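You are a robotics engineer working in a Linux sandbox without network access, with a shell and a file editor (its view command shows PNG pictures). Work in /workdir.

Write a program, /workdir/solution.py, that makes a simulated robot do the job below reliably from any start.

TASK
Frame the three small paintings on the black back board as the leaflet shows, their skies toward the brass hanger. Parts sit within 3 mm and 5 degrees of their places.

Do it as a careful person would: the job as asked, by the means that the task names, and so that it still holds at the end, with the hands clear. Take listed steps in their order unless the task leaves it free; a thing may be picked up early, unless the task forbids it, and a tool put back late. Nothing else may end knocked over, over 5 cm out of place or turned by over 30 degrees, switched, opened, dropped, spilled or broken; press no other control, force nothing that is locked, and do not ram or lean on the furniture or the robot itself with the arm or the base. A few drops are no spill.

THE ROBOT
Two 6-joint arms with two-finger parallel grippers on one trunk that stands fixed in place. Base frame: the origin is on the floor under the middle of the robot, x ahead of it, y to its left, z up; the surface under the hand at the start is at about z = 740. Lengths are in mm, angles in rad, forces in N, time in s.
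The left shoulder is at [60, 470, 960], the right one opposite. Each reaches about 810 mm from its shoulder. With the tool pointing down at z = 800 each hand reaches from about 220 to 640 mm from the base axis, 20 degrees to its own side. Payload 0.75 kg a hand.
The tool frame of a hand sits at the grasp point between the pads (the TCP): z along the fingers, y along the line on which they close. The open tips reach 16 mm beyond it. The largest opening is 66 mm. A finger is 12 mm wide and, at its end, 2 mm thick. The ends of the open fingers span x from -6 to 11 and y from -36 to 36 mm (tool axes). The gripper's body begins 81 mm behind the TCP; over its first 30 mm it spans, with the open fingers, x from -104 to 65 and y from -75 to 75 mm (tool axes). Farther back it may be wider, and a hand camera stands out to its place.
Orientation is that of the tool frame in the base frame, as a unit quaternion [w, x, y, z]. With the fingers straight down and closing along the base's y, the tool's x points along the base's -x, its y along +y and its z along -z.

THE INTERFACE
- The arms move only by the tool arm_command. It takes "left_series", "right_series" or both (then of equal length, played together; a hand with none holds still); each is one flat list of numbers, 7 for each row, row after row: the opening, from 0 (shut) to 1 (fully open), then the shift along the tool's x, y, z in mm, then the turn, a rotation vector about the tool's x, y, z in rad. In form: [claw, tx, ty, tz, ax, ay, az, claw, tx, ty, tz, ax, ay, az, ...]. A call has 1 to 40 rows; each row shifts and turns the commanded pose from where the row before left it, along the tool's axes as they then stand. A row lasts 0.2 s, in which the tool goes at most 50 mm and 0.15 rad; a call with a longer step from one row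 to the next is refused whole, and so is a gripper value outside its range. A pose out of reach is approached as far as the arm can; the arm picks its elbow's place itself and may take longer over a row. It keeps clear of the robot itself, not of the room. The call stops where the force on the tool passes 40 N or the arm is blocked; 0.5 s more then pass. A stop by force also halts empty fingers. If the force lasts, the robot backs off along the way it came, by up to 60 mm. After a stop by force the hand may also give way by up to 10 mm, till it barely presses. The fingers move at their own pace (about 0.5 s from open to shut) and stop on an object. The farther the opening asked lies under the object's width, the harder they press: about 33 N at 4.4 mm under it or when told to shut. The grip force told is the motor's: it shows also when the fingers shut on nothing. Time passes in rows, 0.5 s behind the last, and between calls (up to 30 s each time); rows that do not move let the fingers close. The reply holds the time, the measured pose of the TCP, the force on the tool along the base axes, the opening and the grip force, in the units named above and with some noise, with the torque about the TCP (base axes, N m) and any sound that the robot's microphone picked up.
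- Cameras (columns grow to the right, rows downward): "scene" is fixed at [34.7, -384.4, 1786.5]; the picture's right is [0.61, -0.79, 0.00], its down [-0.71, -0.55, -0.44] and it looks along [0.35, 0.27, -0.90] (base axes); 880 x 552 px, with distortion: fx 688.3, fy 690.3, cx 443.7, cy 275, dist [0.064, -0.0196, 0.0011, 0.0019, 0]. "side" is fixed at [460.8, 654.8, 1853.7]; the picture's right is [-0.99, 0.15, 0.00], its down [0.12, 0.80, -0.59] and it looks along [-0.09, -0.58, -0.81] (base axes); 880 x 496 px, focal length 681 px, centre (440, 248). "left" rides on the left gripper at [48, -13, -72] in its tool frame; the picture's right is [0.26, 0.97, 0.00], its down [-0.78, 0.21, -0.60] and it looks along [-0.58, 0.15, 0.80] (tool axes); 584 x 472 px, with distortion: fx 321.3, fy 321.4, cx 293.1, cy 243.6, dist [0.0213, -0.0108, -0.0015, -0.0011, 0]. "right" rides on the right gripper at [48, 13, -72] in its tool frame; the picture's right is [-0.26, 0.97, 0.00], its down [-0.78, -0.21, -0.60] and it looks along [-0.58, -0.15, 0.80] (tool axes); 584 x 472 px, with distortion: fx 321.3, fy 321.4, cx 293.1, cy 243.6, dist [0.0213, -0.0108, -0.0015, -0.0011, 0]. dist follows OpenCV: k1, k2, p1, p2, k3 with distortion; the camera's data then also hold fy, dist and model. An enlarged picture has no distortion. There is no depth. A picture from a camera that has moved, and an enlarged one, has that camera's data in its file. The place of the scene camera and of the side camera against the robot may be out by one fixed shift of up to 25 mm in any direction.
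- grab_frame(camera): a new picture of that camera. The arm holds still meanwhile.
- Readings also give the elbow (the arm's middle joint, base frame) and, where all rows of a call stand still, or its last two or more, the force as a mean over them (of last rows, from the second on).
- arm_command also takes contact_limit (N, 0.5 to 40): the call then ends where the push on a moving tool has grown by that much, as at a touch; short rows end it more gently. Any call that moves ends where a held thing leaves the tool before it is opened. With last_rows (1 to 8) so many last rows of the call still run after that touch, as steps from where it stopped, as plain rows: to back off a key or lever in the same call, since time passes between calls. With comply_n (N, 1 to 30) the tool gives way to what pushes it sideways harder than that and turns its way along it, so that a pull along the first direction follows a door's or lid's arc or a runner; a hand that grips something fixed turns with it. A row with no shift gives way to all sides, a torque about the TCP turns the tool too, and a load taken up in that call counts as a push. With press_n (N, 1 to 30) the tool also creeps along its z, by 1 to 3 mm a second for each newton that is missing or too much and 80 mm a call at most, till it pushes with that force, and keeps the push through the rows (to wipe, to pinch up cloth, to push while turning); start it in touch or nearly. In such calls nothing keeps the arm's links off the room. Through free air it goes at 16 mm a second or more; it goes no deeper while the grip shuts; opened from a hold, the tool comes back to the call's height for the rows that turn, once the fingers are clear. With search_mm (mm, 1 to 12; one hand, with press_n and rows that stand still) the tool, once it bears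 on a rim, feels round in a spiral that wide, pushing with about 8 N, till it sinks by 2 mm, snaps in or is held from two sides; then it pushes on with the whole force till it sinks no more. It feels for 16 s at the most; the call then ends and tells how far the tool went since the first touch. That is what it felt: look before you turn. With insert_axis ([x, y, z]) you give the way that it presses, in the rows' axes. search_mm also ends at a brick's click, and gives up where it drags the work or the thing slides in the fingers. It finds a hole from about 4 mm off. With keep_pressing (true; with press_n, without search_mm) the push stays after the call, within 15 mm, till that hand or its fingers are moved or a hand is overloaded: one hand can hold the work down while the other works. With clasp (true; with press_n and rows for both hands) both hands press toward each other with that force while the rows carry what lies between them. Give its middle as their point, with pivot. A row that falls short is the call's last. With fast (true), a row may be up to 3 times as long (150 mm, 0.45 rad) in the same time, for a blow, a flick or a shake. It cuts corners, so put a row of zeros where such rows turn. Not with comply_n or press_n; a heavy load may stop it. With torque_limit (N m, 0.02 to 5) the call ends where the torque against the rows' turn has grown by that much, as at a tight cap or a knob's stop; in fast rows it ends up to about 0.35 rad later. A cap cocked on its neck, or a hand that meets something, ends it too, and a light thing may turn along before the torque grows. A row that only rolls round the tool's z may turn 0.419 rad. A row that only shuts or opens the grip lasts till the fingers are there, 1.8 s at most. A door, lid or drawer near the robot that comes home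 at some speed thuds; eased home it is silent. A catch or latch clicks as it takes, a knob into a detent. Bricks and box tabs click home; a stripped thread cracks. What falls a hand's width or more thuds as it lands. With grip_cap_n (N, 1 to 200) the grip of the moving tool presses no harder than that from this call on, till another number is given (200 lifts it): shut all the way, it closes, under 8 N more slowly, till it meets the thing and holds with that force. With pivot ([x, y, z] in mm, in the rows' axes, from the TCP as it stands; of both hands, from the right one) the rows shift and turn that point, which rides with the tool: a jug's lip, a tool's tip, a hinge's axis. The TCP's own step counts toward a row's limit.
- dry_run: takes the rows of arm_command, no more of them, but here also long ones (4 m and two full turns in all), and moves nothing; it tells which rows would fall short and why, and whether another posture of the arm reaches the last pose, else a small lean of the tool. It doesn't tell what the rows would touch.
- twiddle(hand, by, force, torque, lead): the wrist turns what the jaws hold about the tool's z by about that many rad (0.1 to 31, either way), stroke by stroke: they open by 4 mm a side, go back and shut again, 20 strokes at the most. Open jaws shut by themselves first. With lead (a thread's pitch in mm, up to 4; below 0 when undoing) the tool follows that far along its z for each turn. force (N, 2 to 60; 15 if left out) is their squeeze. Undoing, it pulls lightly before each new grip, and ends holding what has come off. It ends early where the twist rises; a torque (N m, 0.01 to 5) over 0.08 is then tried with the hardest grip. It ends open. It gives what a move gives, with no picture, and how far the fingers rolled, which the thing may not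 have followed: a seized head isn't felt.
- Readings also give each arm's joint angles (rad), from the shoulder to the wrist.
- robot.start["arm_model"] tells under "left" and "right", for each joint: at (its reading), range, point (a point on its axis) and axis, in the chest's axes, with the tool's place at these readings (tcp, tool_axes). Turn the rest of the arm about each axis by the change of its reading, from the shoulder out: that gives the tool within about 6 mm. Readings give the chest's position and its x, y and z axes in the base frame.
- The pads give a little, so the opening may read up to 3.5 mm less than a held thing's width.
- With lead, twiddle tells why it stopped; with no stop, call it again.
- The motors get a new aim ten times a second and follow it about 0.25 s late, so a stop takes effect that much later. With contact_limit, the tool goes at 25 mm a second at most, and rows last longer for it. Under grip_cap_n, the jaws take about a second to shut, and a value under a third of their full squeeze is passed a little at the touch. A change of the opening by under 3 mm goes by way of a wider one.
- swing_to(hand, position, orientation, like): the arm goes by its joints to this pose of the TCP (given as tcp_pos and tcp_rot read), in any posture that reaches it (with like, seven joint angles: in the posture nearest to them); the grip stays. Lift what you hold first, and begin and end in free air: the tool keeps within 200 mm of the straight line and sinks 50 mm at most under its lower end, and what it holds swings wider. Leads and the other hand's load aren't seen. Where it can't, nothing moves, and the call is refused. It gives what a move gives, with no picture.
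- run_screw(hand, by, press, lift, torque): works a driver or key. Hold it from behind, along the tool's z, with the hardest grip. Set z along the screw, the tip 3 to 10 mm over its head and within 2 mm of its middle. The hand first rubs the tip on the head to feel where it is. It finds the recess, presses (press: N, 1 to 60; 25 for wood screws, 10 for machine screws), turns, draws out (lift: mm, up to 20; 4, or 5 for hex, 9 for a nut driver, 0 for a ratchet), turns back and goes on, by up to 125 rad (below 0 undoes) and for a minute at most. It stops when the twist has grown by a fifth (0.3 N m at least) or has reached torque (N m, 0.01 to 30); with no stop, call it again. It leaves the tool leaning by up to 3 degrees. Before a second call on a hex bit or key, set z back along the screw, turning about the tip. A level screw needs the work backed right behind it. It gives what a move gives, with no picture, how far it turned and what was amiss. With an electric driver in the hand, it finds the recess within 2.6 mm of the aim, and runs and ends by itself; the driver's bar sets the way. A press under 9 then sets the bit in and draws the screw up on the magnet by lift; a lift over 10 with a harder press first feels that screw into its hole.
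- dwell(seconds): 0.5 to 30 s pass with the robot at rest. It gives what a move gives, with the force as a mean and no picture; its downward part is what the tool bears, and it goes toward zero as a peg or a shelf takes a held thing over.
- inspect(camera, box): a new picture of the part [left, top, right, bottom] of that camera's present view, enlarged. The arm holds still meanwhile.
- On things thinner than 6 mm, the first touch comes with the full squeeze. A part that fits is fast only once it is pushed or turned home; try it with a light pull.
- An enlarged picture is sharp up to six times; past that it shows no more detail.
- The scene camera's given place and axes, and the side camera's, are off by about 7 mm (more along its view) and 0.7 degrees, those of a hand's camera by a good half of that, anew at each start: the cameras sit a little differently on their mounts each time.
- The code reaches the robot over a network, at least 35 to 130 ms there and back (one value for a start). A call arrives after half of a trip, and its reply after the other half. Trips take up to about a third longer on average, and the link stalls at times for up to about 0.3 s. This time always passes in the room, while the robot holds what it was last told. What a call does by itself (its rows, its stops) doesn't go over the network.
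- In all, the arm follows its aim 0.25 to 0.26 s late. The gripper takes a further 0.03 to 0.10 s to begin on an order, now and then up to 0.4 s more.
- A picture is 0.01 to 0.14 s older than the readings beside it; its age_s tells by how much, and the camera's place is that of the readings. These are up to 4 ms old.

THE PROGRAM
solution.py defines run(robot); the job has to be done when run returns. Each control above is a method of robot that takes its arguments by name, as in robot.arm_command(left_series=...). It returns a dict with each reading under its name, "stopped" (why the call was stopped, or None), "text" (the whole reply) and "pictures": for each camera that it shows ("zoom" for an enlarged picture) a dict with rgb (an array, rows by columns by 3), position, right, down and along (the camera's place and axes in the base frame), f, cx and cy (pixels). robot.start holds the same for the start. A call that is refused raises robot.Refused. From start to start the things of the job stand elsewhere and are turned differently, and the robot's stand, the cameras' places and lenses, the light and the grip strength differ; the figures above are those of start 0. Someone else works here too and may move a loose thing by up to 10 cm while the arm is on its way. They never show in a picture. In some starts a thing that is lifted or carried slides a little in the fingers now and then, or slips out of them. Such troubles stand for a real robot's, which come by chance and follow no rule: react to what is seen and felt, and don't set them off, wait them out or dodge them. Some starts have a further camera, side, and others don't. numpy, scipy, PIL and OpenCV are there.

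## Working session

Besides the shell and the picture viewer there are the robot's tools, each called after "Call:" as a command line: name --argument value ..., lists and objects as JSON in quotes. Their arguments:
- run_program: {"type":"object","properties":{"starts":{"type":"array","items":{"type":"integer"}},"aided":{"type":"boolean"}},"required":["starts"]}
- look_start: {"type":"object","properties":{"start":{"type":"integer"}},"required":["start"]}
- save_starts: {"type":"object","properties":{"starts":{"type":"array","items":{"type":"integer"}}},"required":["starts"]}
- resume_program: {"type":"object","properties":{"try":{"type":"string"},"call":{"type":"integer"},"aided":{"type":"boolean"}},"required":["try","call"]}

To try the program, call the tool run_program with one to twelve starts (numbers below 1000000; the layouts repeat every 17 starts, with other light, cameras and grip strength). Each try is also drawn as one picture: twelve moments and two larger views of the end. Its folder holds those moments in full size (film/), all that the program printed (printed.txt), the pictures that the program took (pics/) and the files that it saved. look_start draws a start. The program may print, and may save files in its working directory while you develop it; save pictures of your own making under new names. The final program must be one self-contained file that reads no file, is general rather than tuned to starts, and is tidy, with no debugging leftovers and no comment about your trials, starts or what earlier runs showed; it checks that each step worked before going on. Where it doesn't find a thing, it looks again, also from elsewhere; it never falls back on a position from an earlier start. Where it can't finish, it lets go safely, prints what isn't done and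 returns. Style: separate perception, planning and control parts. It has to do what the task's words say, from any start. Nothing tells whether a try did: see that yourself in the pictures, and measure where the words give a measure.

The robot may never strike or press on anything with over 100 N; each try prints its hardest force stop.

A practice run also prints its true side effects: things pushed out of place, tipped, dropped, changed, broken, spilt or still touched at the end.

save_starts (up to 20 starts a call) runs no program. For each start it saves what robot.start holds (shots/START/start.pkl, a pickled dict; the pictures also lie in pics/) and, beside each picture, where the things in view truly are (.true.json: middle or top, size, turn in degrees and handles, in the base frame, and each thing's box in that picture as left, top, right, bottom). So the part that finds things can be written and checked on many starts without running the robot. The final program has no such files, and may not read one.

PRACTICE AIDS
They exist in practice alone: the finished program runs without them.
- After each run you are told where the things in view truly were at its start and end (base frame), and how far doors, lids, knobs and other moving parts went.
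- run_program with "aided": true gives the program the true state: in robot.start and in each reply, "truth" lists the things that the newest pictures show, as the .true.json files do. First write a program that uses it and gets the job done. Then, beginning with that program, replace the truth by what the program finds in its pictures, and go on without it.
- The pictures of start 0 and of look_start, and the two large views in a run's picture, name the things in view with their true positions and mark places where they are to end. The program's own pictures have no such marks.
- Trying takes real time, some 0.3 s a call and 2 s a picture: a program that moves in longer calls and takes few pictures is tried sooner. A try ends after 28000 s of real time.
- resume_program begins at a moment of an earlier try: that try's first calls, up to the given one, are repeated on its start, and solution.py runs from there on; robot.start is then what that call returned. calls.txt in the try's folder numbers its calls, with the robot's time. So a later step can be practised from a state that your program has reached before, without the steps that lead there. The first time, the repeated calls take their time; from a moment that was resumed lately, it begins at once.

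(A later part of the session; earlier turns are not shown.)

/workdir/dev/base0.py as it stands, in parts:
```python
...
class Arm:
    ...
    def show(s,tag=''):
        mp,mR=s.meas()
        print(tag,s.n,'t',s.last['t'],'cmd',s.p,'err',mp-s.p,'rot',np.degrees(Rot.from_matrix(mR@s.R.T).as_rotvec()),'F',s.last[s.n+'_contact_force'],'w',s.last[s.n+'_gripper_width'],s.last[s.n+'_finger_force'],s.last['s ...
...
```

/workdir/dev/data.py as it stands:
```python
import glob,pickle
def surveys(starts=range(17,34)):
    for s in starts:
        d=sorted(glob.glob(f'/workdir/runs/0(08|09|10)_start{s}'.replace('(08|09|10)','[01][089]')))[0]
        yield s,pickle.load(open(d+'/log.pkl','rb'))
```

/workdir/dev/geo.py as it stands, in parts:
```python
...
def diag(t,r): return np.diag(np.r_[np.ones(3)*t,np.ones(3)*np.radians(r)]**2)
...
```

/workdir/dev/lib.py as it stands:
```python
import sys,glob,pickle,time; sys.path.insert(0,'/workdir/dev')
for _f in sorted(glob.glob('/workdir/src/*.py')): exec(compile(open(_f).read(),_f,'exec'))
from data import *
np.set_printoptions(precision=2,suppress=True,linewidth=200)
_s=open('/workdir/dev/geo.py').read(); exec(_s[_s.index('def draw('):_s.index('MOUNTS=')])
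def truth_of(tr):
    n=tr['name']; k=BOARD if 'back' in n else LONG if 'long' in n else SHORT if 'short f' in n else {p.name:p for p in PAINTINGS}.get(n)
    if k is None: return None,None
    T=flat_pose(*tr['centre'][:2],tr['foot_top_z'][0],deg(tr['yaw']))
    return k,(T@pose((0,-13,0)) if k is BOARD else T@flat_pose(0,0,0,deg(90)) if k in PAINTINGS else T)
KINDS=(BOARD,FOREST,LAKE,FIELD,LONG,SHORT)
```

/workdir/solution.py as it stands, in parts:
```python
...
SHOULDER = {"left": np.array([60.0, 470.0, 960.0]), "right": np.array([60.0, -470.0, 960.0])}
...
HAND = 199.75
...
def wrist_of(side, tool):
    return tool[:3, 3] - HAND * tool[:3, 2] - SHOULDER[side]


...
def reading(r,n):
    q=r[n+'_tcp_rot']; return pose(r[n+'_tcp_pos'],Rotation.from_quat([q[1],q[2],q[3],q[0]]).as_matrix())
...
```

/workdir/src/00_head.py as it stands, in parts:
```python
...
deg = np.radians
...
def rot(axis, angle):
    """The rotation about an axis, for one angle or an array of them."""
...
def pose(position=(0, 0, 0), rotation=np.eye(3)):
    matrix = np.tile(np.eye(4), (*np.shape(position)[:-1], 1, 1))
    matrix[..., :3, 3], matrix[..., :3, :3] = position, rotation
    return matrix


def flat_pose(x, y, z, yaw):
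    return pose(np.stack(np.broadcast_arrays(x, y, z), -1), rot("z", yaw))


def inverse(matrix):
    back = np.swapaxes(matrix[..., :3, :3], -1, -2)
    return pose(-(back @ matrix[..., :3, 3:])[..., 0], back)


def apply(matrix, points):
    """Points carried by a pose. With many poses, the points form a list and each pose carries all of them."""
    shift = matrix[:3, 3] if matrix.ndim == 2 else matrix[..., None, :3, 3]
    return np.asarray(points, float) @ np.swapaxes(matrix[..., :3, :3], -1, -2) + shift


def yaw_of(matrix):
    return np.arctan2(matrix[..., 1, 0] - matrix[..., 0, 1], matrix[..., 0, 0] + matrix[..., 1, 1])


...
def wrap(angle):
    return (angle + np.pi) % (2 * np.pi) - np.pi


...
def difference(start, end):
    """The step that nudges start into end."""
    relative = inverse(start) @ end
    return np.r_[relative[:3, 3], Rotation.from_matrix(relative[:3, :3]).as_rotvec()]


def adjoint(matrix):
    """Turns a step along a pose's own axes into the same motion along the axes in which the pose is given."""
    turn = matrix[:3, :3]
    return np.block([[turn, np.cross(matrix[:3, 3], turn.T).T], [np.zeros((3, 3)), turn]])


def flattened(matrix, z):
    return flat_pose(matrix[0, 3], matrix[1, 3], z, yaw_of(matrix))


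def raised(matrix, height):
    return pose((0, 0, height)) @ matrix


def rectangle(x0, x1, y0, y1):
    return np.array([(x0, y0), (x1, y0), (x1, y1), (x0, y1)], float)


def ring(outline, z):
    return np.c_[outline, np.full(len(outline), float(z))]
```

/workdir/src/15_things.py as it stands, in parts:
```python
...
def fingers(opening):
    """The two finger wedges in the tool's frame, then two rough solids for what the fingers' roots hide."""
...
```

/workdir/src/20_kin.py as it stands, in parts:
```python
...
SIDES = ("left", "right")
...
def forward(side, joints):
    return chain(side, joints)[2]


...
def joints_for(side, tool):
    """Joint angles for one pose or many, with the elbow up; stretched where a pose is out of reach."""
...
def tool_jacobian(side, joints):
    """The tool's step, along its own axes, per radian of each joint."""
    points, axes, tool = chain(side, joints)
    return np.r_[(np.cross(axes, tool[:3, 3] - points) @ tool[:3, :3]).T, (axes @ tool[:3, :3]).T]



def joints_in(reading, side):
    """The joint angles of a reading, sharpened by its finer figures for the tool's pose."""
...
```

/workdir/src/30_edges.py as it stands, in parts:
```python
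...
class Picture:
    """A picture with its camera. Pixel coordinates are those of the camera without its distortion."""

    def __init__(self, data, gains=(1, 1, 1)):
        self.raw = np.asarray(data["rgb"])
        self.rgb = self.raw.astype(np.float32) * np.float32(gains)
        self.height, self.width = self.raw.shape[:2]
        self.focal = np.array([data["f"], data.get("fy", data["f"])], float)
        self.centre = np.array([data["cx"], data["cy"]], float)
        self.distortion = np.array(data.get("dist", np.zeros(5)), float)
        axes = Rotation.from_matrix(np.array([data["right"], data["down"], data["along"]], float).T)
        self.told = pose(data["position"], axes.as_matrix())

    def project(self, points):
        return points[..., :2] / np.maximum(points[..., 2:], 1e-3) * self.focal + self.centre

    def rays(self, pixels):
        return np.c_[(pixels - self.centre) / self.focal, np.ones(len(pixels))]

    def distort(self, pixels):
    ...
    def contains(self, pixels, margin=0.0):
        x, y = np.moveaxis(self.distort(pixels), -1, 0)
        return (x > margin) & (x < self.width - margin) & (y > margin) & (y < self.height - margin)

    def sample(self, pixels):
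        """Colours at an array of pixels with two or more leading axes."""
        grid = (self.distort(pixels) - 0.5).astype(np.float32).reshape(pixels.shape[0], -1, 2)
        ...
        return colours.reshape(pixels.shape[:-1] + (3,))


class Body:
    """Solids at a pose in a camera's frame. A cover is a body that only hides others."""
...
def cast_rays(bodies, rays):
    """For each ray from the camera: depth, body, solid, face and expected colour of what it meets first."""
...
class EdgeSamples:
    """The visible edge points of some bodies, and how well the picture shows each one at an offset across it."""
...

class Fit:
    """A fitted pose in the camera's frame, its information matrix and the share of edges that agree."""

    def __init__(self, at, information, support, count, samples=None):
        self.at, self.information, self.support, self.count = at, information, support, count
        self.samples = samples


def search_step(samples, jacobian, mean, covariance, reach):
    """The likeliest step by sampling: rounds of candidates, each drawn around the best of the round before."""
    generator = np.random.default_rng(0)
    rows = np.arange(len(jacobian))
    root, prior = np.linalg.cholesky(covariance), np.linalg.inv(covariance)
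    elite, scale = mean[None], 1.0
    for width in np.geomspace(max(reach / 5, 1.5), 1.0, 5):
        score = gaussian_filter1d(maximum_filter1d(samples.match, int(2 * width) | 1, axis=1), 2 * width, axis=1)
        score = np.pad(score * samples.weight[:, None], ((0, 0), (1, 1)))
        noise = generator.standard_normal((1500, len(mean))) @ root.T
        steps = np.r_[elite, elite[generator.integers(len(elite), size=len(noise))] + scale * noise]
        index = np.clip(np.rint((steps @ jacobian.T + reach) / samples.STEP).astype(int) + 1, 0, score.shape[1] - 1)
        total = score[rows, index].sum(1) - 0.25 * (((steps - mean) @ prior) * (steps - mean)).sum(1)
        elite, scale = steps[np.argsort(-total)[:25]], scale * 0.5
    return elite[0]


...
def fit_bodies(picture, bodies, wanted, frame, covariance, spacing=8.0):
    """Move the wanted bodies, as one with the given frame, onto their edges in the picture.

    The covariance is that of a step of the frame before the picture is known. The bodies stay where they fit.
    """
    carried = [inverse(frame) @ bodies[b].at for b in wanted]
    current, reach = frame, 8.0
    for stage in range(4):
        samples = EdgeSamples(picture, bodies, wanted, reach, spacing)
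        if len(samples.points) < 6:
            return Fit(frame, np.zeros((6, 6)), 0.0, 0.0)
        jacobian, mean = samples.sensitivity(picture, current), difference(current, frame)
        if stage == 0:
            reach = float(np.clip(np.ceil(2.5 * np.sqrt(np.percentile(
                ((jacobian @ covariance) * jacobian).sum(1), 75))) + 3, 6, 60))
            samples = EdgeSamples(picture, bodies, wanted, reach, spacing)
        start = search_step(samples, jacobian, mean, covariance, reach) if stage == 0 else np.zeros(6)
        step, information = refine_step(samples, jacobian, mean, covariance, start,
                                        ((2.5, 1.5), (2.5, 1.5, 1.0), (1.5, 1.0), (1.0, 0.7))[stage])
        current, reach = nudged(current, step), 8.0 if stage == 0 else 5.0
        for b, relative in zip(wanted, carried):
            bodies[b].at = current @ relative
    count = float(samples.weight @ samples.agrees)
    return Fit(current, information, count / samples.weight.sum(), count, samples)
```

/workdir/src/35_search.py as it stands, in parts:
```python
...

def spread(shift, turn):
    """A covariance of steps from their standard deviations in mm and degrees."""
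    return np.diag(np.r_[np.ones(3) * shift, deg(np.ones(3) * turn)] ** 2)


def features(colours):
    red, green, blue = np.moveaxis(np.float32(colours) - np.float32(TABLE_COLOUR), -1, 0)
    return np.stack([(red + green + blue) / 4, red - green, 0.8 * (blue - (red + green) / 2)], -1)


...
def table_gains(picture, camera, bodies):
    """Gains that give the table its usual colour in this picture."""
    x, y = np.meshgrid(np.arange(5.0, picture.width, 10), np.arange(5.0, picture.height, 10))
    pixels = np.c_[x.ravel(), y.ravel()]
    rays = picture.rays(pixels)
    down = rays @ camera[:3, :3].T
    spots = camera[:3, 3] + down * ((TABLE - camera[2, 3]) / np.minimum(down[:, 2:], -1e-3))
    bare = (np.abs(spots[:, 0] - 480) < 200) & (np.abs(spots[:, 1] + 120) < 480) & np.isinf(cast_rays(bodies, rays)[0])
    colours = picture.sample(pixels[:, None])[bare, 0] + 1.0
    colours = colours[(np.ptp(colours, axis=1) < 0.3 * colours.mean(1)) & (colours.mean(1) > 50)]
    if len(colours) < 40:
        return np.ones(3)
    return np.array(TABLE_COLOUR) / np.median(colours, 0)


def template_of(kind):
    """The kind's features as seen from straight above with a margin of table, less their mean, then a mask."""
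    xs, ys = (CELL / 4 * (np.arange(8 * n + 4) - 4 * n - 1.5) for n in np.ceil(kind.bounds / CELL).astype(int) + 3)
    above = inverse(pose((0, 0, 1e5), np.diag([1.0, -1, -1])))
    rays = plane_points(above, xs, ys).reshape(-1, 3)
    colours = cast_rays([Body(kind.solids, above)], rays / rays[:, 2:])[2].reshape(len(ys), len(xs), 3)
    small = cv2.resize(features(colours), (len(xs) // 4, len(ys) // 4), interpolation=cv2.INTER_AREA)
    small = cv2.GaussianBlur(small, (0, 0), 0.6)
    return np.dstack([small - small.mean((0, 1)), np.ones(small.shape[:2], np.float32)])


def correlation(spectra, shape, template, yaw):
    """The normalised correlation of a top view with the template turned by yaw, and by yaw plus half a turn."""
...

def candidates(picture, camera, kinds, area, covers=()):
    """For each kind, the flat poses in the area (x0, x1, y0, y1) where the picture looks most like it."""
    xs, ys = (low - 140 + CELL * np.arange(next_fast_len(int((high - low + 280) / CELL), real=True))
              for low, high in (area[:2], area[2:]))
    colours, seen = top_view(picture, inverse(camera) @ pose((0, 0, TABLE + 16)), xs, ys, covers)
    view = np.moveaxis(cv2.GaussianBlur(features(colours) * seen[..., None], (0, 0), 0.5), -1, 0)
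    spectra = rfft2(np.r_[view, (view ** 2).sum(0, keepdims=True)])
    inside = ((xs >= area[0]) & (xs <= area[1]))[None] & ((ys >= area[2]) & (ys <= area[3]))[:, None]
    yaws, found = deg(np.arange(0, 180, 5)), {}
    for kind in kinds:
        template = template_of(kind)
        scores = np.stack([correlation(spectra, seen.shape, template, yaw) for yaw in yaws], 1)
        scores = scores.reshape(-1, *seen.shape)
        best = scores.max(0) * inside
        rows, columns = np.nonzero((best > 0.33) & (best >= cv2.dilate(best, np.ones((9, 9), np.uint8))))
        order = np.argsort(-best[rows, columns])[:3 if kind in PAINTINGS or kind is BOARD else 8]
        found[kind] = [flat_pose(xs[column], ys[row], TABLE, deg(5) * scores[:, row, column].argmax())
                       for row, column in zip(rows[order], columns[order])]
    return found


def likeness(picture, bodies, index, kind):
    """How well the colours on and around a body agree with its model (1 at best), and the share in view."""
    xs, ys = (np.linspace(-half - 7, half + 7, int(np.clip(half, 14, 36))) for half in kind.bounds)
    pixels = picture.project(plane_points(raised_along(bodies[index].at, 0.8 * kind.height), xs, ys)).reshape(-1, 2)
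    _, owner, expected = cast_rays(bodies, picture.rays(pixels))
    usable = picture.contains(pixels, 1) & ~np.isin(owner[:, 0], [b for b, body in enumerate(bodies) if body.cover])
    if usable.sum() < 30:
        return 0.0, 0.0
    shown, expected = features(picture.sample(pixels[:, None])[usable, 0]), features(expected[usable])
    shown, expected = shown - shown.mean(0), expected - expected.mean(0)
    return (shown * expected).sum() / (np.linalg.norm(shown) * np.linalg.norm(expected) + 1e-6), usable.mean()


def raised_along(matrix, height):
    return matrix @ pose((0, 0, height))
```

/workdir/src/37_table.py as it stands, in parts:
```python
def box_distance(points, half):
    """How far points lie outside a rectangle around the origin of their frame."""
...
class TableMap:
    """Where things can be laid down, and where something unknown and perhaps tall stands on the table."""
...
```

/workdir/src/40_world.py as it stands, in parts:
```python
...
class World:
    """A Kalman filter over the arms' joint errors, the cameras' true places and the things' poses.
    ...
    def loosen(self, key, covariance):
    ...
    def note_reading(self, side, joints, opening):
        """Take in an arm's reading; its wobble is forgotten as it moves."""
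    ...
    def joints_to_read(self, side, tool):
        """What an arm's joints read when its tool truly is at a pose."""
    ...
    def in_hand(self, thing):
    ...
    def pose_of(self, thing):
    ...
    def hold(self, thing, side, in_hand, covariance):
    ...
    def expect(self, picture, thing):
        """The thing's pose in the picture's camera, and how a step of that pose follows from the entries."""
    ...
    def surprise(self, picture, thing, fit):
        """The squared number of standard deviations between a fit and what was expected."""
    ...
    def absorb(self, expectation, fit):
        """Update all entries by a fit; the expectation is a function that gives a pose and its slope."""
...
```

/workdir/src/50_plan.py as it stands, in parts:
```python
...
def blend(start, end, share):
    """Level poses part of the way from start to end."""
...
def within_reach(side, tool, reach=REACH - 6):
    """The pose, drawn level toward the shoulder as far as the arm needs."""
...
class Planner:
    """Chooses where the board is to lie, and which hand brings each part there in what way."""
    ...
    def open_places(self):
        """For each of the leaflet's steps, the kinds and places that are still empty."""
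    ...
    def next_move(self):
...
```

```bash
cd /workdir/dev; cat > k1.py <<'EOF'
from lib import *
for s in (0,12,15):
    log=pickle.load(open(f'../runs/007_start{s}/log.pkl','rb'))
    for n in SIDES:
        A=[]
        for t,e in log:
            if t in('h','h2') and e[0]==n:
                r=e[1]; q=joints_in(r,n); qc=joints_for(n,pose(*e[2])); T=forward(n,q); J=tool_jacobian(n,q)
                W=np.r_[T[:3,:3].T@r[n+'_contact_force'],1000*T[:3,:3].T@r[n+'_ft_torque']]
                A.append(np.r_[q-qc,J.T@W,q])
        A=np.array(A); lag=A[:,:6]*1000; tq=A[:,6:12]
        K=[np.polyfit(lag[:,j],tq[:,j],1) for j in range(6)]
        print(s,n,len(A),'K',np.array([k[0] for k in K]).round(),'zero at',np.array([-k[1]/k[0] for k in K]).round(1),'corr',np.array([np.corrcoef(lag[:,j],tq[:,j])[0,1] for j in range(6)]))
        print('     lo',np.percentile(lag,4,0).round(1),'hi',np.percentile(lag,96,0).round(1),' tq lo',np.percentile(tq,4,0).round(),'hi',np.percentile(tq,96,0).round())
EOF
python3 k1.py
```

```text
0 left 36 K [ 30. -19.  35.   7.  -4.  -0.] zero at [ -2.4  47.7 -18.5  -2.8  30.6  15.9] corr [ 0.14 -0.25  0.3   0.24 -0.02 -0.03]
     lo [ -3.5  -4.9 -52.2  -7.6  -6.1  -9.3] hi [ 3.2 36.4  6.8  7.4 25.2  7.6]  tq lo [ -551. -1349. -3274.  -179. -2882.   -44.] hi [1056. 2190. 3449.  251. 3055.   52.]
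0 right 38 K [76.  6. 53. -5.  4.  2.] zero at [ -0.4 -85.  -10.4   7.  -34.6  -0.5] corr [ 0.45  0.09  0.32 -0.15  0.02  0.31]
     lo [ -3.9 -12.2 -26.1  -9.2  -5.8  -7.2] hi [ 4.2 24.7 10.3  4.1 13.5  7.2]  tq lo [ -664. -1270. -2826.  -158. -2194.   -53.] hi [ 602. 1725. 2908.  234. 2415.   49.]
12 left 38 K [ 40. -26.   2.   7.  40.   0.] zero at [ -3.4  25.8 254.5  -1.4  18.6   2.8] corr [ 0.18 -0.42  0.01  0.26  0.2   0.01]
     lo [ -5.8  -3.  -54.3  -7.3  -3.   -7.2] hi [ 2.  34.4  4.1  6.6 32.   7.5]  tq lo [ -874. -1152. -3741.  -182. -3109.   -54.] hi [ 823. 1660. 3104.  239. 2654.   52.]
12 right 38 K [ -0. -26. 137.  12.  -5.   0.] zero at [-436.2   27.7   -1.8    0.5  -30.5   18.8] corr [-0.   -0.45  0.47  0.35 -0.01  0.03]
     lo [ -2.5 -10.  -19.9  -5.8  -7.4  -5.7] hi [ 4.9 26.8 12.7  7.4 11.2  7.8]  tq lo [ -706. -1051. -3134.  -285. -2827.   -71.] hi [ 738. 1655. 3222.  285. 2644.   61.]
15 left 37 K [ 40. -16.  25.  11.  17.   1.] zero at [ 2.  39.1  5.3  6.2 34.1 -0.8] corr [ 0.22 -0.2   0.12  0.3   0.06  0.11]
     lo [ -3.5  -5.6 -25.4  -0.4  -4.9  -8.4] hi [ 5.  35.   8.1 11.4 22.   9.8]  tq lo [ -879. -1749. -4033.  -226. -3820.   -43.] hi [ 843. 2245. 3437.  239. 2928.   49.]
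15 right 38 K [ -8. -37.  43.  14. -30.   2.] zero at [-23.4  35.3  -3.1  -0.8  -8.7  -1.4] corr [-0.05 -0.54  0.26  0.34 -0.14  0.23]
     lo [ -4.1  -1.9 -53.1  -4.8   0.5  -8.6] hi [ 4.7 50.1  1.3  4.9 33.   8.9]  tq lo [ -957. -1209. -3994.  -186. -3724.   -47.] hi [ 748. 2086. 3367.  210. 2868.   57.]
```

```bash
cd /workdir; python3 - <<'EOF'
s=open('/workdir/src/30_edges.py').read()
s=s.replace('''    def __init__(self, data, gains=(1, 1, 1)):
        self.raw = np.asarray(data["rgb"])
        self.rgb = self.raw.astype(np.float32) * np.float32(gains)
''','''    def __init__(self, name, data):
        self.name, self.raw = name, np.asarray(data["rgb"])
        self.rgb = self.raw.astype(np.float32)
''')
s=s.replace('''    def project(self, points):''','''    def balance(self, gains):
        self.rgb = self.raw.astype(np.float32) * np.float32(gains)

    def project(self, points):''')
a=s.index('class Fit:'); b=s.index('def search_step')
s=s[:a]+'''class Fit:
    """A fitted pose in the camera's frame, how far it can be trusted, and how well the edges agree with it.

    The support is the share of all edges that agree; the weakest is the lowest such share among the edges
    that fix the pose along its x or its y.
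    """

    def __init__(self, at, information=None, samples=None, jacobian=None):
        self.at, self.trust, self.support, self.weakest, self.count = at, np.zeros((6, 6)), 0.0, 0.0, 0.0
        self.samples = samples
        if samples is None:
            return
        self.count = float(samples.weight @ samples.agrees)
        self.support = self.count / samples.weight.sum()
        across = jacobian[:, :2] ** 2 / (jacobian[:, :2] ** 2).sum(1, keepdims=True) > 0.2
        weights = samples.weight[:, None] * across
        self.weakest = ((samples.agrees @ weights + 1) / (weights.sum(0) + 1)).min()
        floor = spread(0.12, 0.08)
        floor[:3, :3] += np.outer(*[0.003 * inverse(at)[:3, 3]] * 2)
        self.trust = np.linalg.solve(np.eye(6) + information @ floor, information)


'''+s[b:]
s=s.replace("return Fit(frame, np.zeros((6, 6)), 0.0, 0.0)","return Fit(frame)")
s=s.replace('''    count = float(samples.weight @ samples.agrees)
    return Fit(current, information, count / samples.weight.sum(), count, samples)''','''    return Fit(current, information, samples, jacobian)''')
open('/workdir/src/30_edges.py','w').write(s)

s=open('/workdir/src/35_search.py').read()
a=s.index('def spread('); b=s.index('def features(')
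sp=s[a:b]; s=s[:a]+s[b:]
s=s.replace('''    if len(colours) < 40:
        return np.ones(3)
    return np.array(TABLE_COLOUR) / np.median(colours, 0)''','''    return np.array(TABLE_COLOUR) / np.median(colours, 0) if len(colours) > 150 else None''')
s=s.replace('"""Gains that give the table its usual colour in this picture."""','"""Gains that give the table its usual colour in this picture, or None if too little of it shows."""')
s=s.replace('''def template_of(kind):
    """The kind's features as seen from straight above with a margin of table, less their mean, then a mask."""''','''def template_of(kind, load):
    """A kind's features as seen from straight above with a margin of table, less their mean, then a mask.

    The load lists the kinds that sit on it with their places.
    """''')
s=s.replace('''    colours = cast_rays([Body(kind.solids, above)], rays / rays[:, 2:])[2].reshape(len(ys), len(xs), 3)''','''    bodies = [Body(kind.solids, above)] + [Body(part.solids, above @ place) for part, place in load]
    colours = cast_rays(bodies, rays / rays[:, 2:])[2].reshape(len(ys), len(xs), 3)''')
s=s.replace('def candidates(picture, camera, kinds, area, covers=()):','def candidates(picture, camera, kind, load, area, covers):')
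s=s.replace('"""For each kind, the flat poses in the area (x0, x1, y0, y1) where the picture looks most like it."""','"""The level poses in the area (x0, x1, y0, y1) at which the picture looks most like a kind, best first."""')
a=s.index('    yaws, found = deg('); b=s.index('def likeness(')
s=s[:a]+'''    template = template_of(kind, load)
    scores = np.stack([correlation(spectra, seen.shape, template, yaw) for yaw in deg(np.arange(0, 180, 5))], 1)
    scores = scores.reshape(-1, *seen.shape)
    best = scores.max(0) * inside
    rows, columns = np.nonzero((best > 0.33) & (best >= cv2.dilate(best, np.ones((9, 9), np.uint8))))
    order = np.argsort(-best[rows, columns])
    return [flat_pose(xs[column], ys[row], TABLE, deg(5) * scores[:, row, column].argmax())
            for row, column in zip(rows[order], columns[order])]


'''+s[b:]
s=s.replace('raised_along(bodies[index].at, 0.8 * kind.height)','bodies[index].at @ pose((0, 0, 0.8 * kind.height))')
s=s[:s.index('\n\ndef raised_along')]
open('/workdir/src/35_search.py','w').write(s)
s=open('/workdir/src/00_head.py').read()
s=s.replace('def flattened(',sp+'def flattened(')
open('/workdir/src/00_head.py','w').write(s)
EOF
cat > src/45_eyes.py <<'EOF'

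WORK_AREA = (190, 830, -760, 540)


class Eyes:
    """Takes pictures, fits the things' shapes to them and passes what it finds on to the world."""

    def __init__(self, robot, world):
        self.robot, self.world = robot, world
        self.gains = {name: np.ones(3) for name in SIDES + FIXED_CAMERAS}
        self.fixed = [name for name in FIXED_CAMERAS if name in robot.start["pictures"]]

    def take(self, name):
        return self.prepare(Picture(name, self.robot.grab_frame(camera=name)["pictures"][name]))

    def prepare(self, picture):
        gains = table_gains(picture, self.world.camera(picture), list(self.bodies(picture).values()))
        if gains is not None:
            self.gains[picture.name] = gains
        picture.balance(self.gains[picture.name])
        return picture

    def zoom(self, picture, points):
        """An enlarged picture of some points given in the camera's frame; the same picture if they lie outside."""
        pixels = picture.distort(picture.project(points))
        size = np.array([picture.width, picture.height])
        half = size * min(max((np.ptp(pixels, axis=0) / size).max(), 1 / 6), 1) / 2
        middle = np.clip((pixels.min(0) + pixels.max(0)) / 2, half, size - half)
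        box = [float(value) for value in np.r_[np.ceil(middle - half), np.floor(middle + half)]]
        zoom = Picture(picture.name, self.robot.inspect(camera=picture.name, box=box)["pictures"]["zoom"])
        zoom.balance(self.gains[picture.name])
        return zoom

    def close_up(self, picture, kind, at, margin):
        """A picture fit for measuring a kind at a pose: a fixed camera's is enlarged, a hand's is good as it is."""
        if picture.name in SIDES:
            return picture
        x, y = kind.bounds + margin
        return self.zoom(picture, apply(at, ring(rectangle(-x, x, -y, y), 10)))

    def bodies(self, picture):
        """All known things in the camera's frame, and the fingers of the hand that bears the camera."""
        world, back = self.world, inverse(self.world.camera(picture))
        bodies = {thing: Body(thing.kind.solids, back @ world.pose_of(thing), thing.holder is not None)
                  for thing in world.things if thing.known}
        if picture.name in SIDES:
            bodies[picture.name] = Body(fingers(world.opening[picture.name]), inverse(world.value[picture.name]), True)
        return bodies

    def load_of(self, thing):
        return [part for part in self.world.parts if part.place is not None] if thing is self.world.board else []

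    def fit(self, picture, thing, at, covariance):
        """Fit a thing, with what sits on it, from a starting pose; the fit also gets a likeness and a share in view."""
        bodies = self.bodies(picture)
        own = [Body(thing.kind.solids, at)] + [Body(part.kind.solids, at @ part.place) for part in self.load_of(thing)]
        everything = own + [body for key, body in bodies.items() if key is not thing and key not in self.load_of(thing)]
        fit = fit_bodies(picture, everything, list(range(len(own))), at, covariance)
        fit.likeness, fit.in_view = likeness(picture, everything, 0, thing.kind)
        return fit

    def accept(self, picture, thing, fit):
        """Take in a fit. If it is too surprising, the thing rather than the camera is held to have moved."""
        world = self.world
        for movement in (MOVED_FLAT, MOVED_ANYHOW):
            if world.surprise(picture, thing, fit) > 36:
                world.loosen(thing, movement)
        world.absorb(lambda: world.expect(picture, thing), fit)

    def track(self, picture, thing, widths=(spread(0.7, 0.5), spread((7, 7, 2), (2, 2, 4)))):
        """Refine a thing's pose where it is expected. Returns whether the picture shows it there."""
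        at, doubt = self.world.expect(picture, thing)[0], self.world.doubt(picture, thing)
        for width in widths:
            fit = self.fit(picture, thing, at, 2 * doubt + width)
            if fit.support > 0.62 and fit.weakest > 0.5 and fit.count > 12:
                self.accept(picture, thing, fit)
                return True
        return False

    def in_view(self, picture, thing):
        """The share of a thing that the picture should show."""
        bodies = self.bodies(picture)
        return likeness(picture, list(bodies.values()), list(bodies).index(thing), thing.kind)[1]

    def find(self, picture, thing, area=WORK_AREA):
        """Search a picture for a thing, away from the other known things of its shape. Returns whether it is found."""
        world, camera = self.world, self.world.camera(picture)
        covers = [body for body in self.bodies(picture).values() if body.cover]
        load = [(part.kind, part.place) for part in self.load_of(thing)]
        others = [other for other in world.parts if other.known and other is not thing and thing is not world.board]
        guesses = [guess for guess in candidates(picture, camera, thing.kind, load, area, covers) if all(
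            box_distance(apply(inverse(world.pose_of(other)), guess[:3, 3]), other.kind.half) > 2 for other in others)]
        for guess in guesses[:4]:
            at = inverse(camera) @ guess
            close = self.close_up(picture, thing.kind, at, 25)
            tilt = 0.8 if picture.name in FIXED_CAMERAS else 2.0
            fits = [self.fit(close, thing, at @ flat_pose(0, 0, 0, flip), spread((5, 5, 8), (tilt, tilt, 2.5)))
                    for flip in (0, np.pi)]
            fit = max(fits, key=lambda fit: fit.support * fit.weakest * fit.likeness)
            if fit.support > 0.65 and fit.weakest > 0.62 and fit.likeness > 0.55 and fit.in_view > 0.7:
                found = flattened(camera @ fit.at, TABLE)
                if not thing.known or abs(wrap(yaw_of(found) - yaw_of(world.pose_of(thing)))) > deg(20):
                    world.lay(thing, found, MOVED_FLAT)
                self.accept(close, thing, fit)
                return True
        return False

    def calibrate(self, picture):
        """Find where a hand's camera truly sits from the outline of the fingers in its picture."""
        world, side = self.world, picture.name
        solids, at = fingers(world.opening[side]), inverse(world.value[side])
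        edges = EdgeSamples(picture, [Body(solids, at)], [0], 1.0)
        inward = cast_rays([Body(solids, at)], picture.rays(edges.pixels + edges.normal))[1][:, 0] == 0
        outward, wedge = edges.normal * np.where(inward, -1, 1)[:, None], edges.solid < 2
        shift = np.zeros(3)
        for step, gap in ((2.0, 6), (0.7, 2.5)):
            shifts = shift + step * np.array(list(itertools.product(range(-6, 7), repeat=3)))
            pixels = picture.project(apply(at, edges.local[wedge] + shifts[:, None]))
            outer, inner = (picture.sample(pixels + sign * gap * outward[wedge]).mean(-1) for sign in (1, -1))
            contrast = np.tanh(3 * (outer - inner) / (outer + inner + 10)) * picture.contains(pixels, gap)
            shift = shifts[contrast.sum(1).argmax()]
        at = at @ pose(shift)
        fit = fit_bodies(picture, [Body(solids[:2], at), Body(solids[2:], at)], [0], at, spread(1.0, 0.3))
        fit.trust = np.linalg.solve(np.eye(6) + fit.trust @ spread(0.5, 0.5), fit.trust)

        def expectation():
            slope = np.zeros((6, len(world.covariance)))
            slope[:, world.rows[side]] = -adjoint(world.value[side])
            return inverse(world.value[side]), slope

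        if fit.support > 0.6:
            world.absorb(expectation, fit)
        return fit.support > 0.6
EOF
cat > src/60_control.py <<'EOF'

# ======================================================================================================
# Control
# ======================================================================================================

FULL_OPENING = 66.0
SAG = np.array([0.0, 0.0095, -0.005, 0.0, 0.0035, 0.0])
PLAY = np.array([0.0035, 0.014, 0.009, 0.007, 0.006, 0.006])
STIFFNESS = np.array([185e3, 185e3, 185e3, 30e3, 30e3, 10e3])
LEVER = np.array([500.0, 500, 300, 200, 200, 100])


class Trouble(Exception):
    """A step did not go as planned; the things have to be looked at again."""


def path_between(side, start, end):
    """Tool poses from start to end, with the wrist on a straight line and the hand turning about the vertical."""
    turn = wrap(yaw_of(end @ pose(rotation=FINGERS_DOWN)) - yaw_of(start @ pose(rotation=FINGERS_DOWN)))
    wrists = [wrist_of(side, tool) + SHOULDER[side] for tool in (start, end)]
    paths = []
    for angle in (turn, turn - np.copysign(2 * np.pi, turn)):
        rest = Rotation.from_matrix((rot("z", angle) @ start[:3, :3]).T @ end[:3, :3]).as_rotvec()
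        count = int(np.ceil(max(np.linalg.norm(wrists[1] - wrists[0]) / 22, np.hypot(angle, np.linalg.norm(rest)) / 0.07,
                                1.5)))
        shares = (1 - np.cos(np.pi * np.arange(1, count + 1) / count)) / 2
        turns = rot("z", shares * angle) @ start[:3, :3] @ Rotation.from_rotvec(shares[:, None] * rest).as_matrix()
        paths.append(pose(wrists[0] + shares[:, None] * (wrists[1] - wrists[0]) + HAND * turns[:, :, 2], turns))
    return min(paths, key=lambda path: np.abs(np.diff(joints_for(side, np.r_[start[None], path])[:, 5])).max())


class Arm:
    """Moves one arm to true poses. Each joint trails its aim by a play that friction causes; the aim leads by it."""

    def __init__(self, robot, world, side):
        self.robot, self.world, self.side = robot, world, side
        self.play, self.claw = PLAY.copy(), 1.0
        self.take_in(robot.start)
        self.aim = self.joints - SAG

    @property
    def tool(self):
        return self.world.tool(self.side)

    def take_in(self, reading):
        self.joints = joints_in(reading, self.side)
        self.opening = reading[self.side + "_gripper_width"]
        self.world.note_reading(self.side, self.joints, self.opening)

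    def send(self, aims):
        """Command a series of joint aims. A stop raises Trouble."""
        rows, last = [], self.aim
        for aim in aims:
            count = int(np.ceil(max(np.abs(difference(forward(self.side, last), forward(self.side, aim)))
                                    / np.repeat((27.0, 0.08), 3)) + 1e-9))
            tools = [forward(self.side, joints) for joints in np.linspace(last, aim, count + 1)]
            rows += [[self.claw, *difference(a, b).tolist()] for a, b in zip(tools, tools[1:])]
            last = aim
        self.aim = last
        for first in range(0, len(rows), 40):
            reply = self.robot.arm_command(**{self.side + "_series": sum(rows[first:first + 40], [])})
            self.take_in(reply)
            if reply["stopped"]:
                self.aim = self.joints - SAG
                raise Trouble(f"the {self.side} arm was stopped: {reply['stopped']}")

    def follow(self, tools, free=True):
        """Go through true tool poses. In free air, the move also shows how wide each joint's play is."""
        start, lead_before = self.joints, np.clip(self.aim + SAG - self.joints, -self.play, self.play)
        lead, last, aims = lead_before, start, []
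        for goal in self.world.joints_to_read(self.side, np.asarray(tools)):
            moving = np.abs(goal - last) * LEVER > 0.15
            lead, last = np.where(moving, np.copysign(self.play, goal - last), lead), np.where(moving, goal, last)
            aims.append(last - SAG + lead)
        self.send(aims)
        if free:
            small = np.abs(last - start) < 0.06
            crossed = np.abs(lead - lead_before) / (2 * self.play)
            shortfall = (last - self.joints) * np.sign(lead)
            self.play = np.clip(self.play + 0.35 * np.where(small, crossed * shortfall, 0), 0.3 * PLAY, 2 * PLAY)
            self.aim = self.joints - SAG + np.where(last != start, np.copysign(self.play, lead), self.aim + SAG - self.joints)

    def travel(self, tool):
        self.follow(path_between(self.side, self.tool, tool))

    def miss(self, tool, reach):
        """How far the tool is from a pose: sideways, counting its turn at the given reach, and in height."""
        shift = tool[:3, 3] - self.tool[:3, 3]
        return np.hypot(*shift[:2]) + reach * np.linalg.norm(difference(self.tool, tool)[3:]), abs(shift[2])

    def settle(self, tool, tolerance=1.0, reach=40.0, tries=6):
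        for _ in range(tries):
            sideways, height = self.miss(tool, reach)
            if sideways < tolerance and height < 1.5 * tolerance:
                return
            self.travel(tool)

    def push(self, force):
        """Lead the joints so far that the tool bears down with about this force."""
        down = self.tool[:3, :3].T @ (0, 0, -force)
        extra = tool_jacobian(self.side, self.joints)[:3].T @ down / STIFFNESS
        lead = np.clip(self.aim + SAG - self.joints, -self.play, self.play)
        self.send([self.joints - SAG + np.where(np.abs(extra) > 0.3 * self.play, np.copysign(self.play, extra), lead) + extra])

    def grip(self, opening):
        self.claw = float(np.clip(opening / FULL_OPENING, 0, 1))
        self.send([self.aim] * 2)

    def swing(self, joints):
        """Go by the joints to a posture in free air."""
        count = int(np.ceil(np.abs(joints - self.joints).max() / 0.06)) + 1
        shares = (1 - np.cos(np.pi * np.arange(1, count + 1) / count)) / 2
        self.send(self.joints - SAG + shares[:, None] * (joints - self.joints))
        self.aim = self.joints - SAG
EOF
cat > src/70_job.py <<'EOF'

# ======================================================================================================
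# The job
# ======================================================================================================

PARKED = np.array([-1.05, -0.43, 1.99, 0.0, 1.58, 0.0])
CARRY_HEIGHT = 42.0
IN_HAND = spread((0.6, 1.0, 0.6), (1.0, 0.4, 1.0))


def gaze(side, point, height, lean=0.0):
    """A tool pose over a point, or as near as the arm gets, with the camera looking away from the shoulder."""
    away = np.arctan2(*(np.asarray(point)[:2] - SHOULDER[side][:2])[::-1])
    return within_reach(side, pose((point[0], point[1], TABLE + height), rot("z", away) @ FINGERS_DOWN @ rot("y", lean)),
                        560)


class Job:
    def __init__(self, robot):
        self.world = World()
        self.eyes = Eyes(robot, self.world)
        self.arms = {side: Arm(robot, self.world, side) for side in SIDES}
        self.planner = None
        self.start_pictures = [Picture(side, robot.start["pictures"][side]) for side in SIDES]

    # ----- getting ready -----

    def park(self, side):
        arm = self.arms[side]
        if np.abs(arm.joints - PARKED).max() > 0.1:
            if arm.tool[2, 3] < TABLE + 200:
                arm.travel(within_reach(side, raised(arm.tool, 50), REACH))
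                arm.travel(gaze(side, arm.tool[:3, 3], 260))
            arm.swing(PARKED)

    def survey(self):
        """With the arms out of the way, find every thing in the fixed cameras."""
        world, eyes = self.world, self.eyes
        for side in SIDES:
            self.park(side)
        picture = eyes.take("scene")
        for thing in world.things:
            if thing.loose:
                at = world.expect(picture, thing)[0]
                thing.known = eyes.track(eyes.close_up(picture, thing.kind, at, 25), thing)
        for thing in world.things:
            if not thing.known:
                eyes.find(picture, thing)
        if self.planner is None:
            known = [(thing.kind, world.pose_of(thing)) for thing in world.things if thing.known]
            self.planner = Planner(world, TableMap(picture, world.camera(picture), known))
        return picture

    def calibrate(self, side):
        """Learn an arm's joint errors from a few looks at the board and its surroundings."""
        world, eyes, arm = self.world, self.eyes, self.arms[side]
        middle = world.pose_of(world.board)[:3, 3]
        for look, (height, turn, lean) in enumerate(((230, 0, -0.25), (170, 0.5, -0.1), (170, -0.5, -0.35))):
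            tool = gaze(side, (min(middle[0], 450), middle[1]), height, lean)
            arm.travel(within_reach(side, pose(tool[:3, 3], rot("z", turn) @ tool[:3, :3]), 560))
            picture = eyes.take(side)
            eyes.calibrate(picture)
            near = (middle[0] - 140, middle[0] + 140, middle[1] - 140, middle[1] + 140)
            if not (look and eyes.track(picture, world.board) or eyes.find(picture, world.board, near)):
                raise Trouble("the board is not where it was seen")
            self.track_others(picture, world.board)

    def track_others(self, picture, but):
        for thing in self.world.things:
            if thing.loose and thing is not but and self.eyes.in_view(picture, thing) > 0.8:
                self.eyes.track(picture, thing, [spread(0.7, 0.5)])

    # ----- taking and laying down -----

    def look_at(self, side, thing):
        """Refine a thing's pose from the hand; raise Trouble if it is gone or has moved by much."""
        before, picture = self.world.pose_of(thing), self.eyes.take(side)
        if not self.eyes.track(picture, thing):
            raise Trouble(f"the {thing.kind.name} is not where it was seen")
        step = difference(before, self.world.pose_of(thing))
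        if np.linalg.norm(step[:3]) > 20 or np.linalg.norm(step[3:]) > deg(10):
            raise Trouble(f"the {thing.kind.name} has moved")
        return picture

    def reach_for(self, move):
        """Bring the open fingers down around a thing, looking at it on the way."""
        world, arm, thing = self.world, self.arms[move.side], move.thing
        arm.claw = 1.0
        above = within_reach(move.side, raised(world.pose_of(thing) @ move.grasp, 120))
        if arm.tool[2, 3] < above[2, 3] - 30:
            arm.travel(within_reach(move.side, raised(arm.tool, above[2, 3] - arm.tool[2, 3])))
        arm.travel(above)
        self.track_others(self.look_at(move.side, thing), thing)
        arm.travel(raised(world.pose_of(thing) @ move.grasp, 40))
        self.look_at(move.side, thing)
        arm.claw = GRASPS[thing.kind].opening / FULL_OPENING
        arm.settle(raised(world.pose_of(thing) @ move.grasp, 22), 1.5)
        arm.travel(raised(world.pose_of(thing) @ move.grasp, 5))
        arm.settle(world.pose_of(thing) @ move.grasp, 1.0, tries=3)

    def take(self, move):
        world, arm, thing = self.world, self.arms[move.side], move.thing
        self.reach_for(move)
        arm.grip(0)
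        if not -4 < arm.opening - GRASPS[thing.kind].width < 2:
            raise Trouble(f"the fingers did not close on the {thing.kind.name}")
        held = inverse(arm.tool) @ world.pose_of(thing)
        across = np.sign(held[1, 1]) * np.array([0.0, 1, 0])
        square = Rotation.from_rotvec(np.cross(held[:3, 1], across)).as_matrix()
        world.hold(thing, move.side, pose(held[:3, 3] * (1, 0, 1), square @ held[:3, :3]), IN_HAND)
        self.check_grip(thing, self.eyes.take(move.side))

    def check_grip(self, thing, picture):
        if not self.eyes.track(picture, thing, (spread(0.3, 0.3), spread((5, 1, 3), (1, 5, 1)))):
            raise Trouble(f"the {thing.kind.name} is not in the hand as it was")

    def tool_for(self, thing, at):
        return at @ inverse(self.world.in_hand(thing))

    def carry(self, thing, at):
        arm = self.arms[thing.holder]
        now = self.world.pose_of(thing)
        arm.travel(self.tool_for(thing, flattened(now, TABLE + CARRY_HEIGHT)))
        arm.travel(self.tool_for(thing, flattened(at, TABLE + CARRY_HEIGHT)))

    def let_go(self, thing, opening):
        arm = self.arms[thing.holder]
        arm.follow([arm.tool], free=False)
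        at = self.world.pose_of(thing)
        arm.grip(opening)
        self.world.lay(thing, at, spread(1.5, 1.5))
        arm.travel(raised(arm.tool, 35))

    def lay_down(self, move):
        world, arm, thing = self.world, self.arms[move.side], move.thing
        self.take(move)
        self.carry(thing, move.spot)
        self.check_grip(thing, self.eyes.take(move.side))
        arm.settle(self.tool_for(thing, raised(move.spot, 5)), 2.0)
        arm.follow([self.tool_for(thing, raised(move.spot, -1))], free=False)
        self.let_go(thing, GRASPS[thing.kind].opening)
        world.lay(thing, flattened(world.pose_of(thing), TABLE), LIES_FLAT)

    def fit_in(self, move):
        world, arm, part = self.world, self.arms[move.side], move.thing
        self.take(move)
        rim = (BLOCK_TOP if part.kind in PAINTINGS else PIN_TOP) - SLAB
        reach = 45 if part.kind is not LONG else 85

        def tool_at(height):
            return self.tool_for(part, world.pose_of(world.board) @ move.place @ pose((0, 0, height)))

        self.carry(part, world.pose_of(world.board) @ move.place)
        arm.travel(within_reach(move.side, tool_at(80), REACH))
        for height in (35, rim + 8, rim + 3, rim + 3):
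            picture = self.look_at(move.side, world.board)
            self.check_grip(part, picture)
            arm.settle(tool_at(height), 0.6 if height < 30 else 2, reach)
        for height in np.arange(rim + 1, -3, -2.5):
            arm.follow([tool_at(height)], free=height > rim)
            trace("down", height, difference(world.pose_of(world.board) @ move.place, world.pose_of(part)))
        arm.push(4)
        trace("push", 0, difference(world.pose_of(world.board) @ move.place, world.pose_of(part)))
        self.let_go(part, GRASPS[part.kind].width + 6)
        part.place = move.place
        world.loosen(world.board, LIES_FLAT)

    def drag_board(self, move):
        world, arm, board = self.world, self.arms[move.side], self.world.board
        self.reach_for(move)
        arm.push(1.5)
        arm.grip(0)
        start, held = world.pose_of(board), inverse(arm.tool) @ world.pose_of(board)
        count = int(np.linalg.norm(difference(start, move.spot) * (1, 1, 1, 0, 0, 150)) / 10) + 2
        shares = (1 - np.cos(np.pi * np.arange(1, count + 1) / count)) / 2
        arm.follow([blend(start, move.spot, share) @ inverse(held) for share in shares], free=False)
        arm.follow([arm.tool], free=False)
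        at = flattened(arm.tool @ held, TABLE)
        arm.grip(GRASPS[BOARD].opening)
        world.lay(board, at, 4 * LIES_FLAT * np.array([1, 1, 0.25, 0.25, 0.25, 1]))
        arm.travel(within_reach(move.side, raised(arm.tool, 100), REACH))
        self.look_at(move.side, board)

    def do(self, move):
        self.park(SIDES[1 - SIDES.index(move.side)])
        if move.thing is self.world.board:
            self.drag_board(move)
        elif move.place is None:
            self.lay_down(move)
        else:
            self.fit_in(move)

    def run(self):
        for picture in self.start_pictures:
            self.eyes.calibrate(self.eyes.prepare(picture))
        self.survey()
        for side in SIDES:
            self.calibrate(side)
            self.park(side)
        while self.planner.open_places():
            self.do(self.planner.next_move())
        self.survey()


def run(robot):
    Job(robot).run()
EOF
cat > dev/debug.py <<'EOF'


# ---------------- development only ----------------
import pickle, time, traceback
np.set_printoptions(precision=2, suppress=True, linewidth=220)
_LOG = open("log.txt", "w"); _STATE = {"call": 0, "pic": 0, "truth": [], "t": 0}
def trace(*a):
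    if a and a[0] in ("down", "push"): a = (a[0], a[1], a[2] * [1, 1, 1, 57.3, 57.3, 57.3])
    print(f"[{_STATE['call']}]", *a, file=_LOG, flush=True)
class _Robot:
    def __init__(s, r): s.r = r; s.start = r.start; s.Refused = r.Refused; _STATE["truth"] = r.start.get("truth", [])
    def __getattr__(s, n):
        def f(**k):
            _STATE["call"] += 1; rep = getattr(s.r, n)(**k)
            if rep.get("stopped"): trace("STOPPED", rep["stopped"], rep["text"][:300])
            elif n == "arm_command" and not rep["text"].startswith("t:"): trace("TEXT", rep["text"].split("\nt:")[0][:200])
            if "truth" in rep and rep.get("pictures"): _STATE["truth"] = rep["truth"]
            return rep
        return f
def _truth(thing, at):
    best = None
    for tr in _STATE["truth"]:
        n = tr["name"].replace(" frame", "")
        if n != thing.kind.name: continue
        T = flat_pose(*tr["centre"][:2], tr["foot_top_z"][0], deg(tr["yaw"]))
        T = T @ pose((0, -13, 0)) if thing.kind is BOARD else T @ flat_pose(0, 0, 0, deg(90)) if thing.kind in PAINTINGS else T
        d = difference(T, at) * [1, 1, 1, 57.3, 57.3, 57.3]
        if best is None or np.linalg.norm(d[:3]) < np.linalg.norm(best[:3]): best = d
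    return "" if best is None else f"err {best.round(1)}"
_fit, _accept, _follow, _do, _cal = Eyes.fit, Eyes.accept, Arm.follow, Job.do, Eyes.calibrate
_FITS = []
def _dfit(s, picture, thing, at, cov):
    f = _fit(s, picture, thing, at, cov)
    if not hasattr(picture, "fits"): picture.fits = []; picture.call = _STATE["call"]
    picture.fits.append(f)
    trace(f"  fit {picture.name} {thing.kind.name[:5]}{'*' if thing.holder else ''} sup {f.support:.2f} wk {f.weakest:.2f} n {f.count:.0f} lk {f.likeness:.2f} v {f.in_view:.2f} d", difference(at, f.at) * [1, 1, 1, 57.3, 57.3, 57.3])
    im = picture.raw[:, :, ::-1].copy()
    for g in picture.fits:
        if g.samples is None: continue
        e = g.samples
        for p, a in zip(picture.distort(e.pixels + e.normal * (e.found * e.agrees)[:, None]), e.agrees):
            cv2.circle(im, tuple(int(v) for v in np.rint((p - 0.5) * 16)), 18, (0, 255, 0) if a else (0, 0, 255), -1, cv2.LINE_AA, 4)
    cv2.imwrite(f"fit_{picture.call:03d}.jpg", im)
    return f
def _daccept(s, picture, thing, fit):
    m = s.world.surprise(picture, thing, fit); _accept(s, picture, thing, fit)
    r = s.world.rows[thing]
    trace(f"     surprise {m:.0f} sd", np.sqrt(np.diag(s.world.covariance[r, r])) * [1, 1, 1, 57.3, 57.3, 57.3], _truth(thing, s.world.pose_of(thing)))
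def _dfollow(s, tools, free=True):
    q0 = s.joints; _follow(s, tools, free); T = np.asarray(tools)[-1]; g = s.world.joints_to_read(s.side, T)
    trace(f"  mv {s.side[0]} n{len(tools)} to", T[:3, 3].round(), "miss", (s.tool - T)[:3, 3].round(1), "dq", np.round(1000 * (g - q0)).astype(int), "e", np.round(1000 * (s.joints - g), 1), "play", np.round(1000 * s.play).astype(int))
def _ddo(s, mv):
    trace("MOVE", mv.thing.kind.name, mv.side, f"lean {np.degrees(np.arcsin(mv.grasp[2, 0])):.0f} off {mv.grasp[0, 3]:.0f} cost {mv.cost:.1f}", "place" if mv.spot is None else (mv.spot[:2, 3], np.degrees(yaw_of(mv.spot)).round()))
    _do(s, mv)
def _dcal(s, picture):
    ok = _cal(s, picture); trace("  mount", picture.name, ok, difference(CAMERA_MOUNT[picture.name], s.world.value[picture.name]) * [1, 1, 1, 57.3, 57.3, 57.3], "joints", np.round(1000 * s.world.value["joints", picture.name])); return ok
Eyes.fit, Eyes.accept, Arm.follow, Job.do, Eyes.calibrate = _dfit, _daccept, _dfollow, _ddo, _dcal
_run = run
def run(robot):
    t0 = time.time()
    try: _run(_Robot(robot))
    except Exception:
        trace(traceback.format_exc()); print(traceback.format_exc()[-400:])
    trace("real time", time.time() - t0, "cpu", time.process_time())
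EOF
cat > dev/build.py <<'EOF'
import glob,sys
s=''.join(open(f).read() for f in sorted(glob.glob('/workdir/src/*.py')))
for extra in sys.argv[1:]: s+=open('/workdir/dev/'+extra+'.py').read()
open('/workdir/solution.py','w').write(s); compile(s,'solution.py','exec'); print(len(s.splitlines()),'lines')
EOF
python3 dev/build.py debug
```

```text
1591 lines
```

Call:
run_program --starts '[17]' --aided true

```text
start 17: the program ran to its end; ended at 66 s after 28 calls; force stops 0; side effects: none; picture: runs/011_start17/film.png
truly, at the start (base frame, mm): back board middle [433.0, -134.0, 750.0], turned -70.0 degrees; forest painting middle [433.0, 148.0, 749.0], turned -90.0 degrees; lake painting middle [300.0, 201.0, 749.0], turned 118.0 degrees; field painting middle [579.0, 125.0, 749.0], turned -167.0 degrees; long frame moulding middle [258.0, -86.0, 751.0], turned -94.0 degrees; long frame moulding middle [384.0, -575.0, 751.0], turned 48.0 degrees; short frame moulding middle [495.0, -343.0, 751.0], turned 3.0 degrees; short frame moulding middle [459.0, -397.0, 751.0], turned 4.0 degrees
truly, at the end (base frame, mm): back board middle [433.0, -134.0, 750.0], turned -70.0 degrees; forest painting middle [433.0, 148.0, 749.0], turned -90.0 degrees; lake painting middle [300.0, 201.0, 749.0], turned 118.0 degrees; field painting middle [579.0, 125.0, 749.0], turned -167.0 degrees; long frame moulding middle [258.0, -86.0, 751.0], turned -94.0 degrees; long frame moulding middle [384.0, -575.0, 751.0], turned 48.0 degrees; short frame moulding middle [495.0, -343.0, 751.0], turned 3.0 degrees; short frame moulding middle [459.0, -397.0, 751.0], turned 4.0 degrees; leaflet middle [769.0, -97.0, 873.0], turned -88.0 degrees
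1588, in run
    try: _run(_Robot(robot))
         ~~~~^^^^^^^^^^^^^^^
  File "solution.py", line 1527, in run
    Job(robot).run()
    ~~~~~~~~~~~~~~^^
  File "solution.py", line 1519, in run
    self.calibrate(side)
    ~~~~~~~~~~~~~~^^^^^^
  File "solution.py", line 1386, in calibrate
    raise Trouble("the board is not where it was seen")
<run_path>.Trouble: the board is not where it was seen
```

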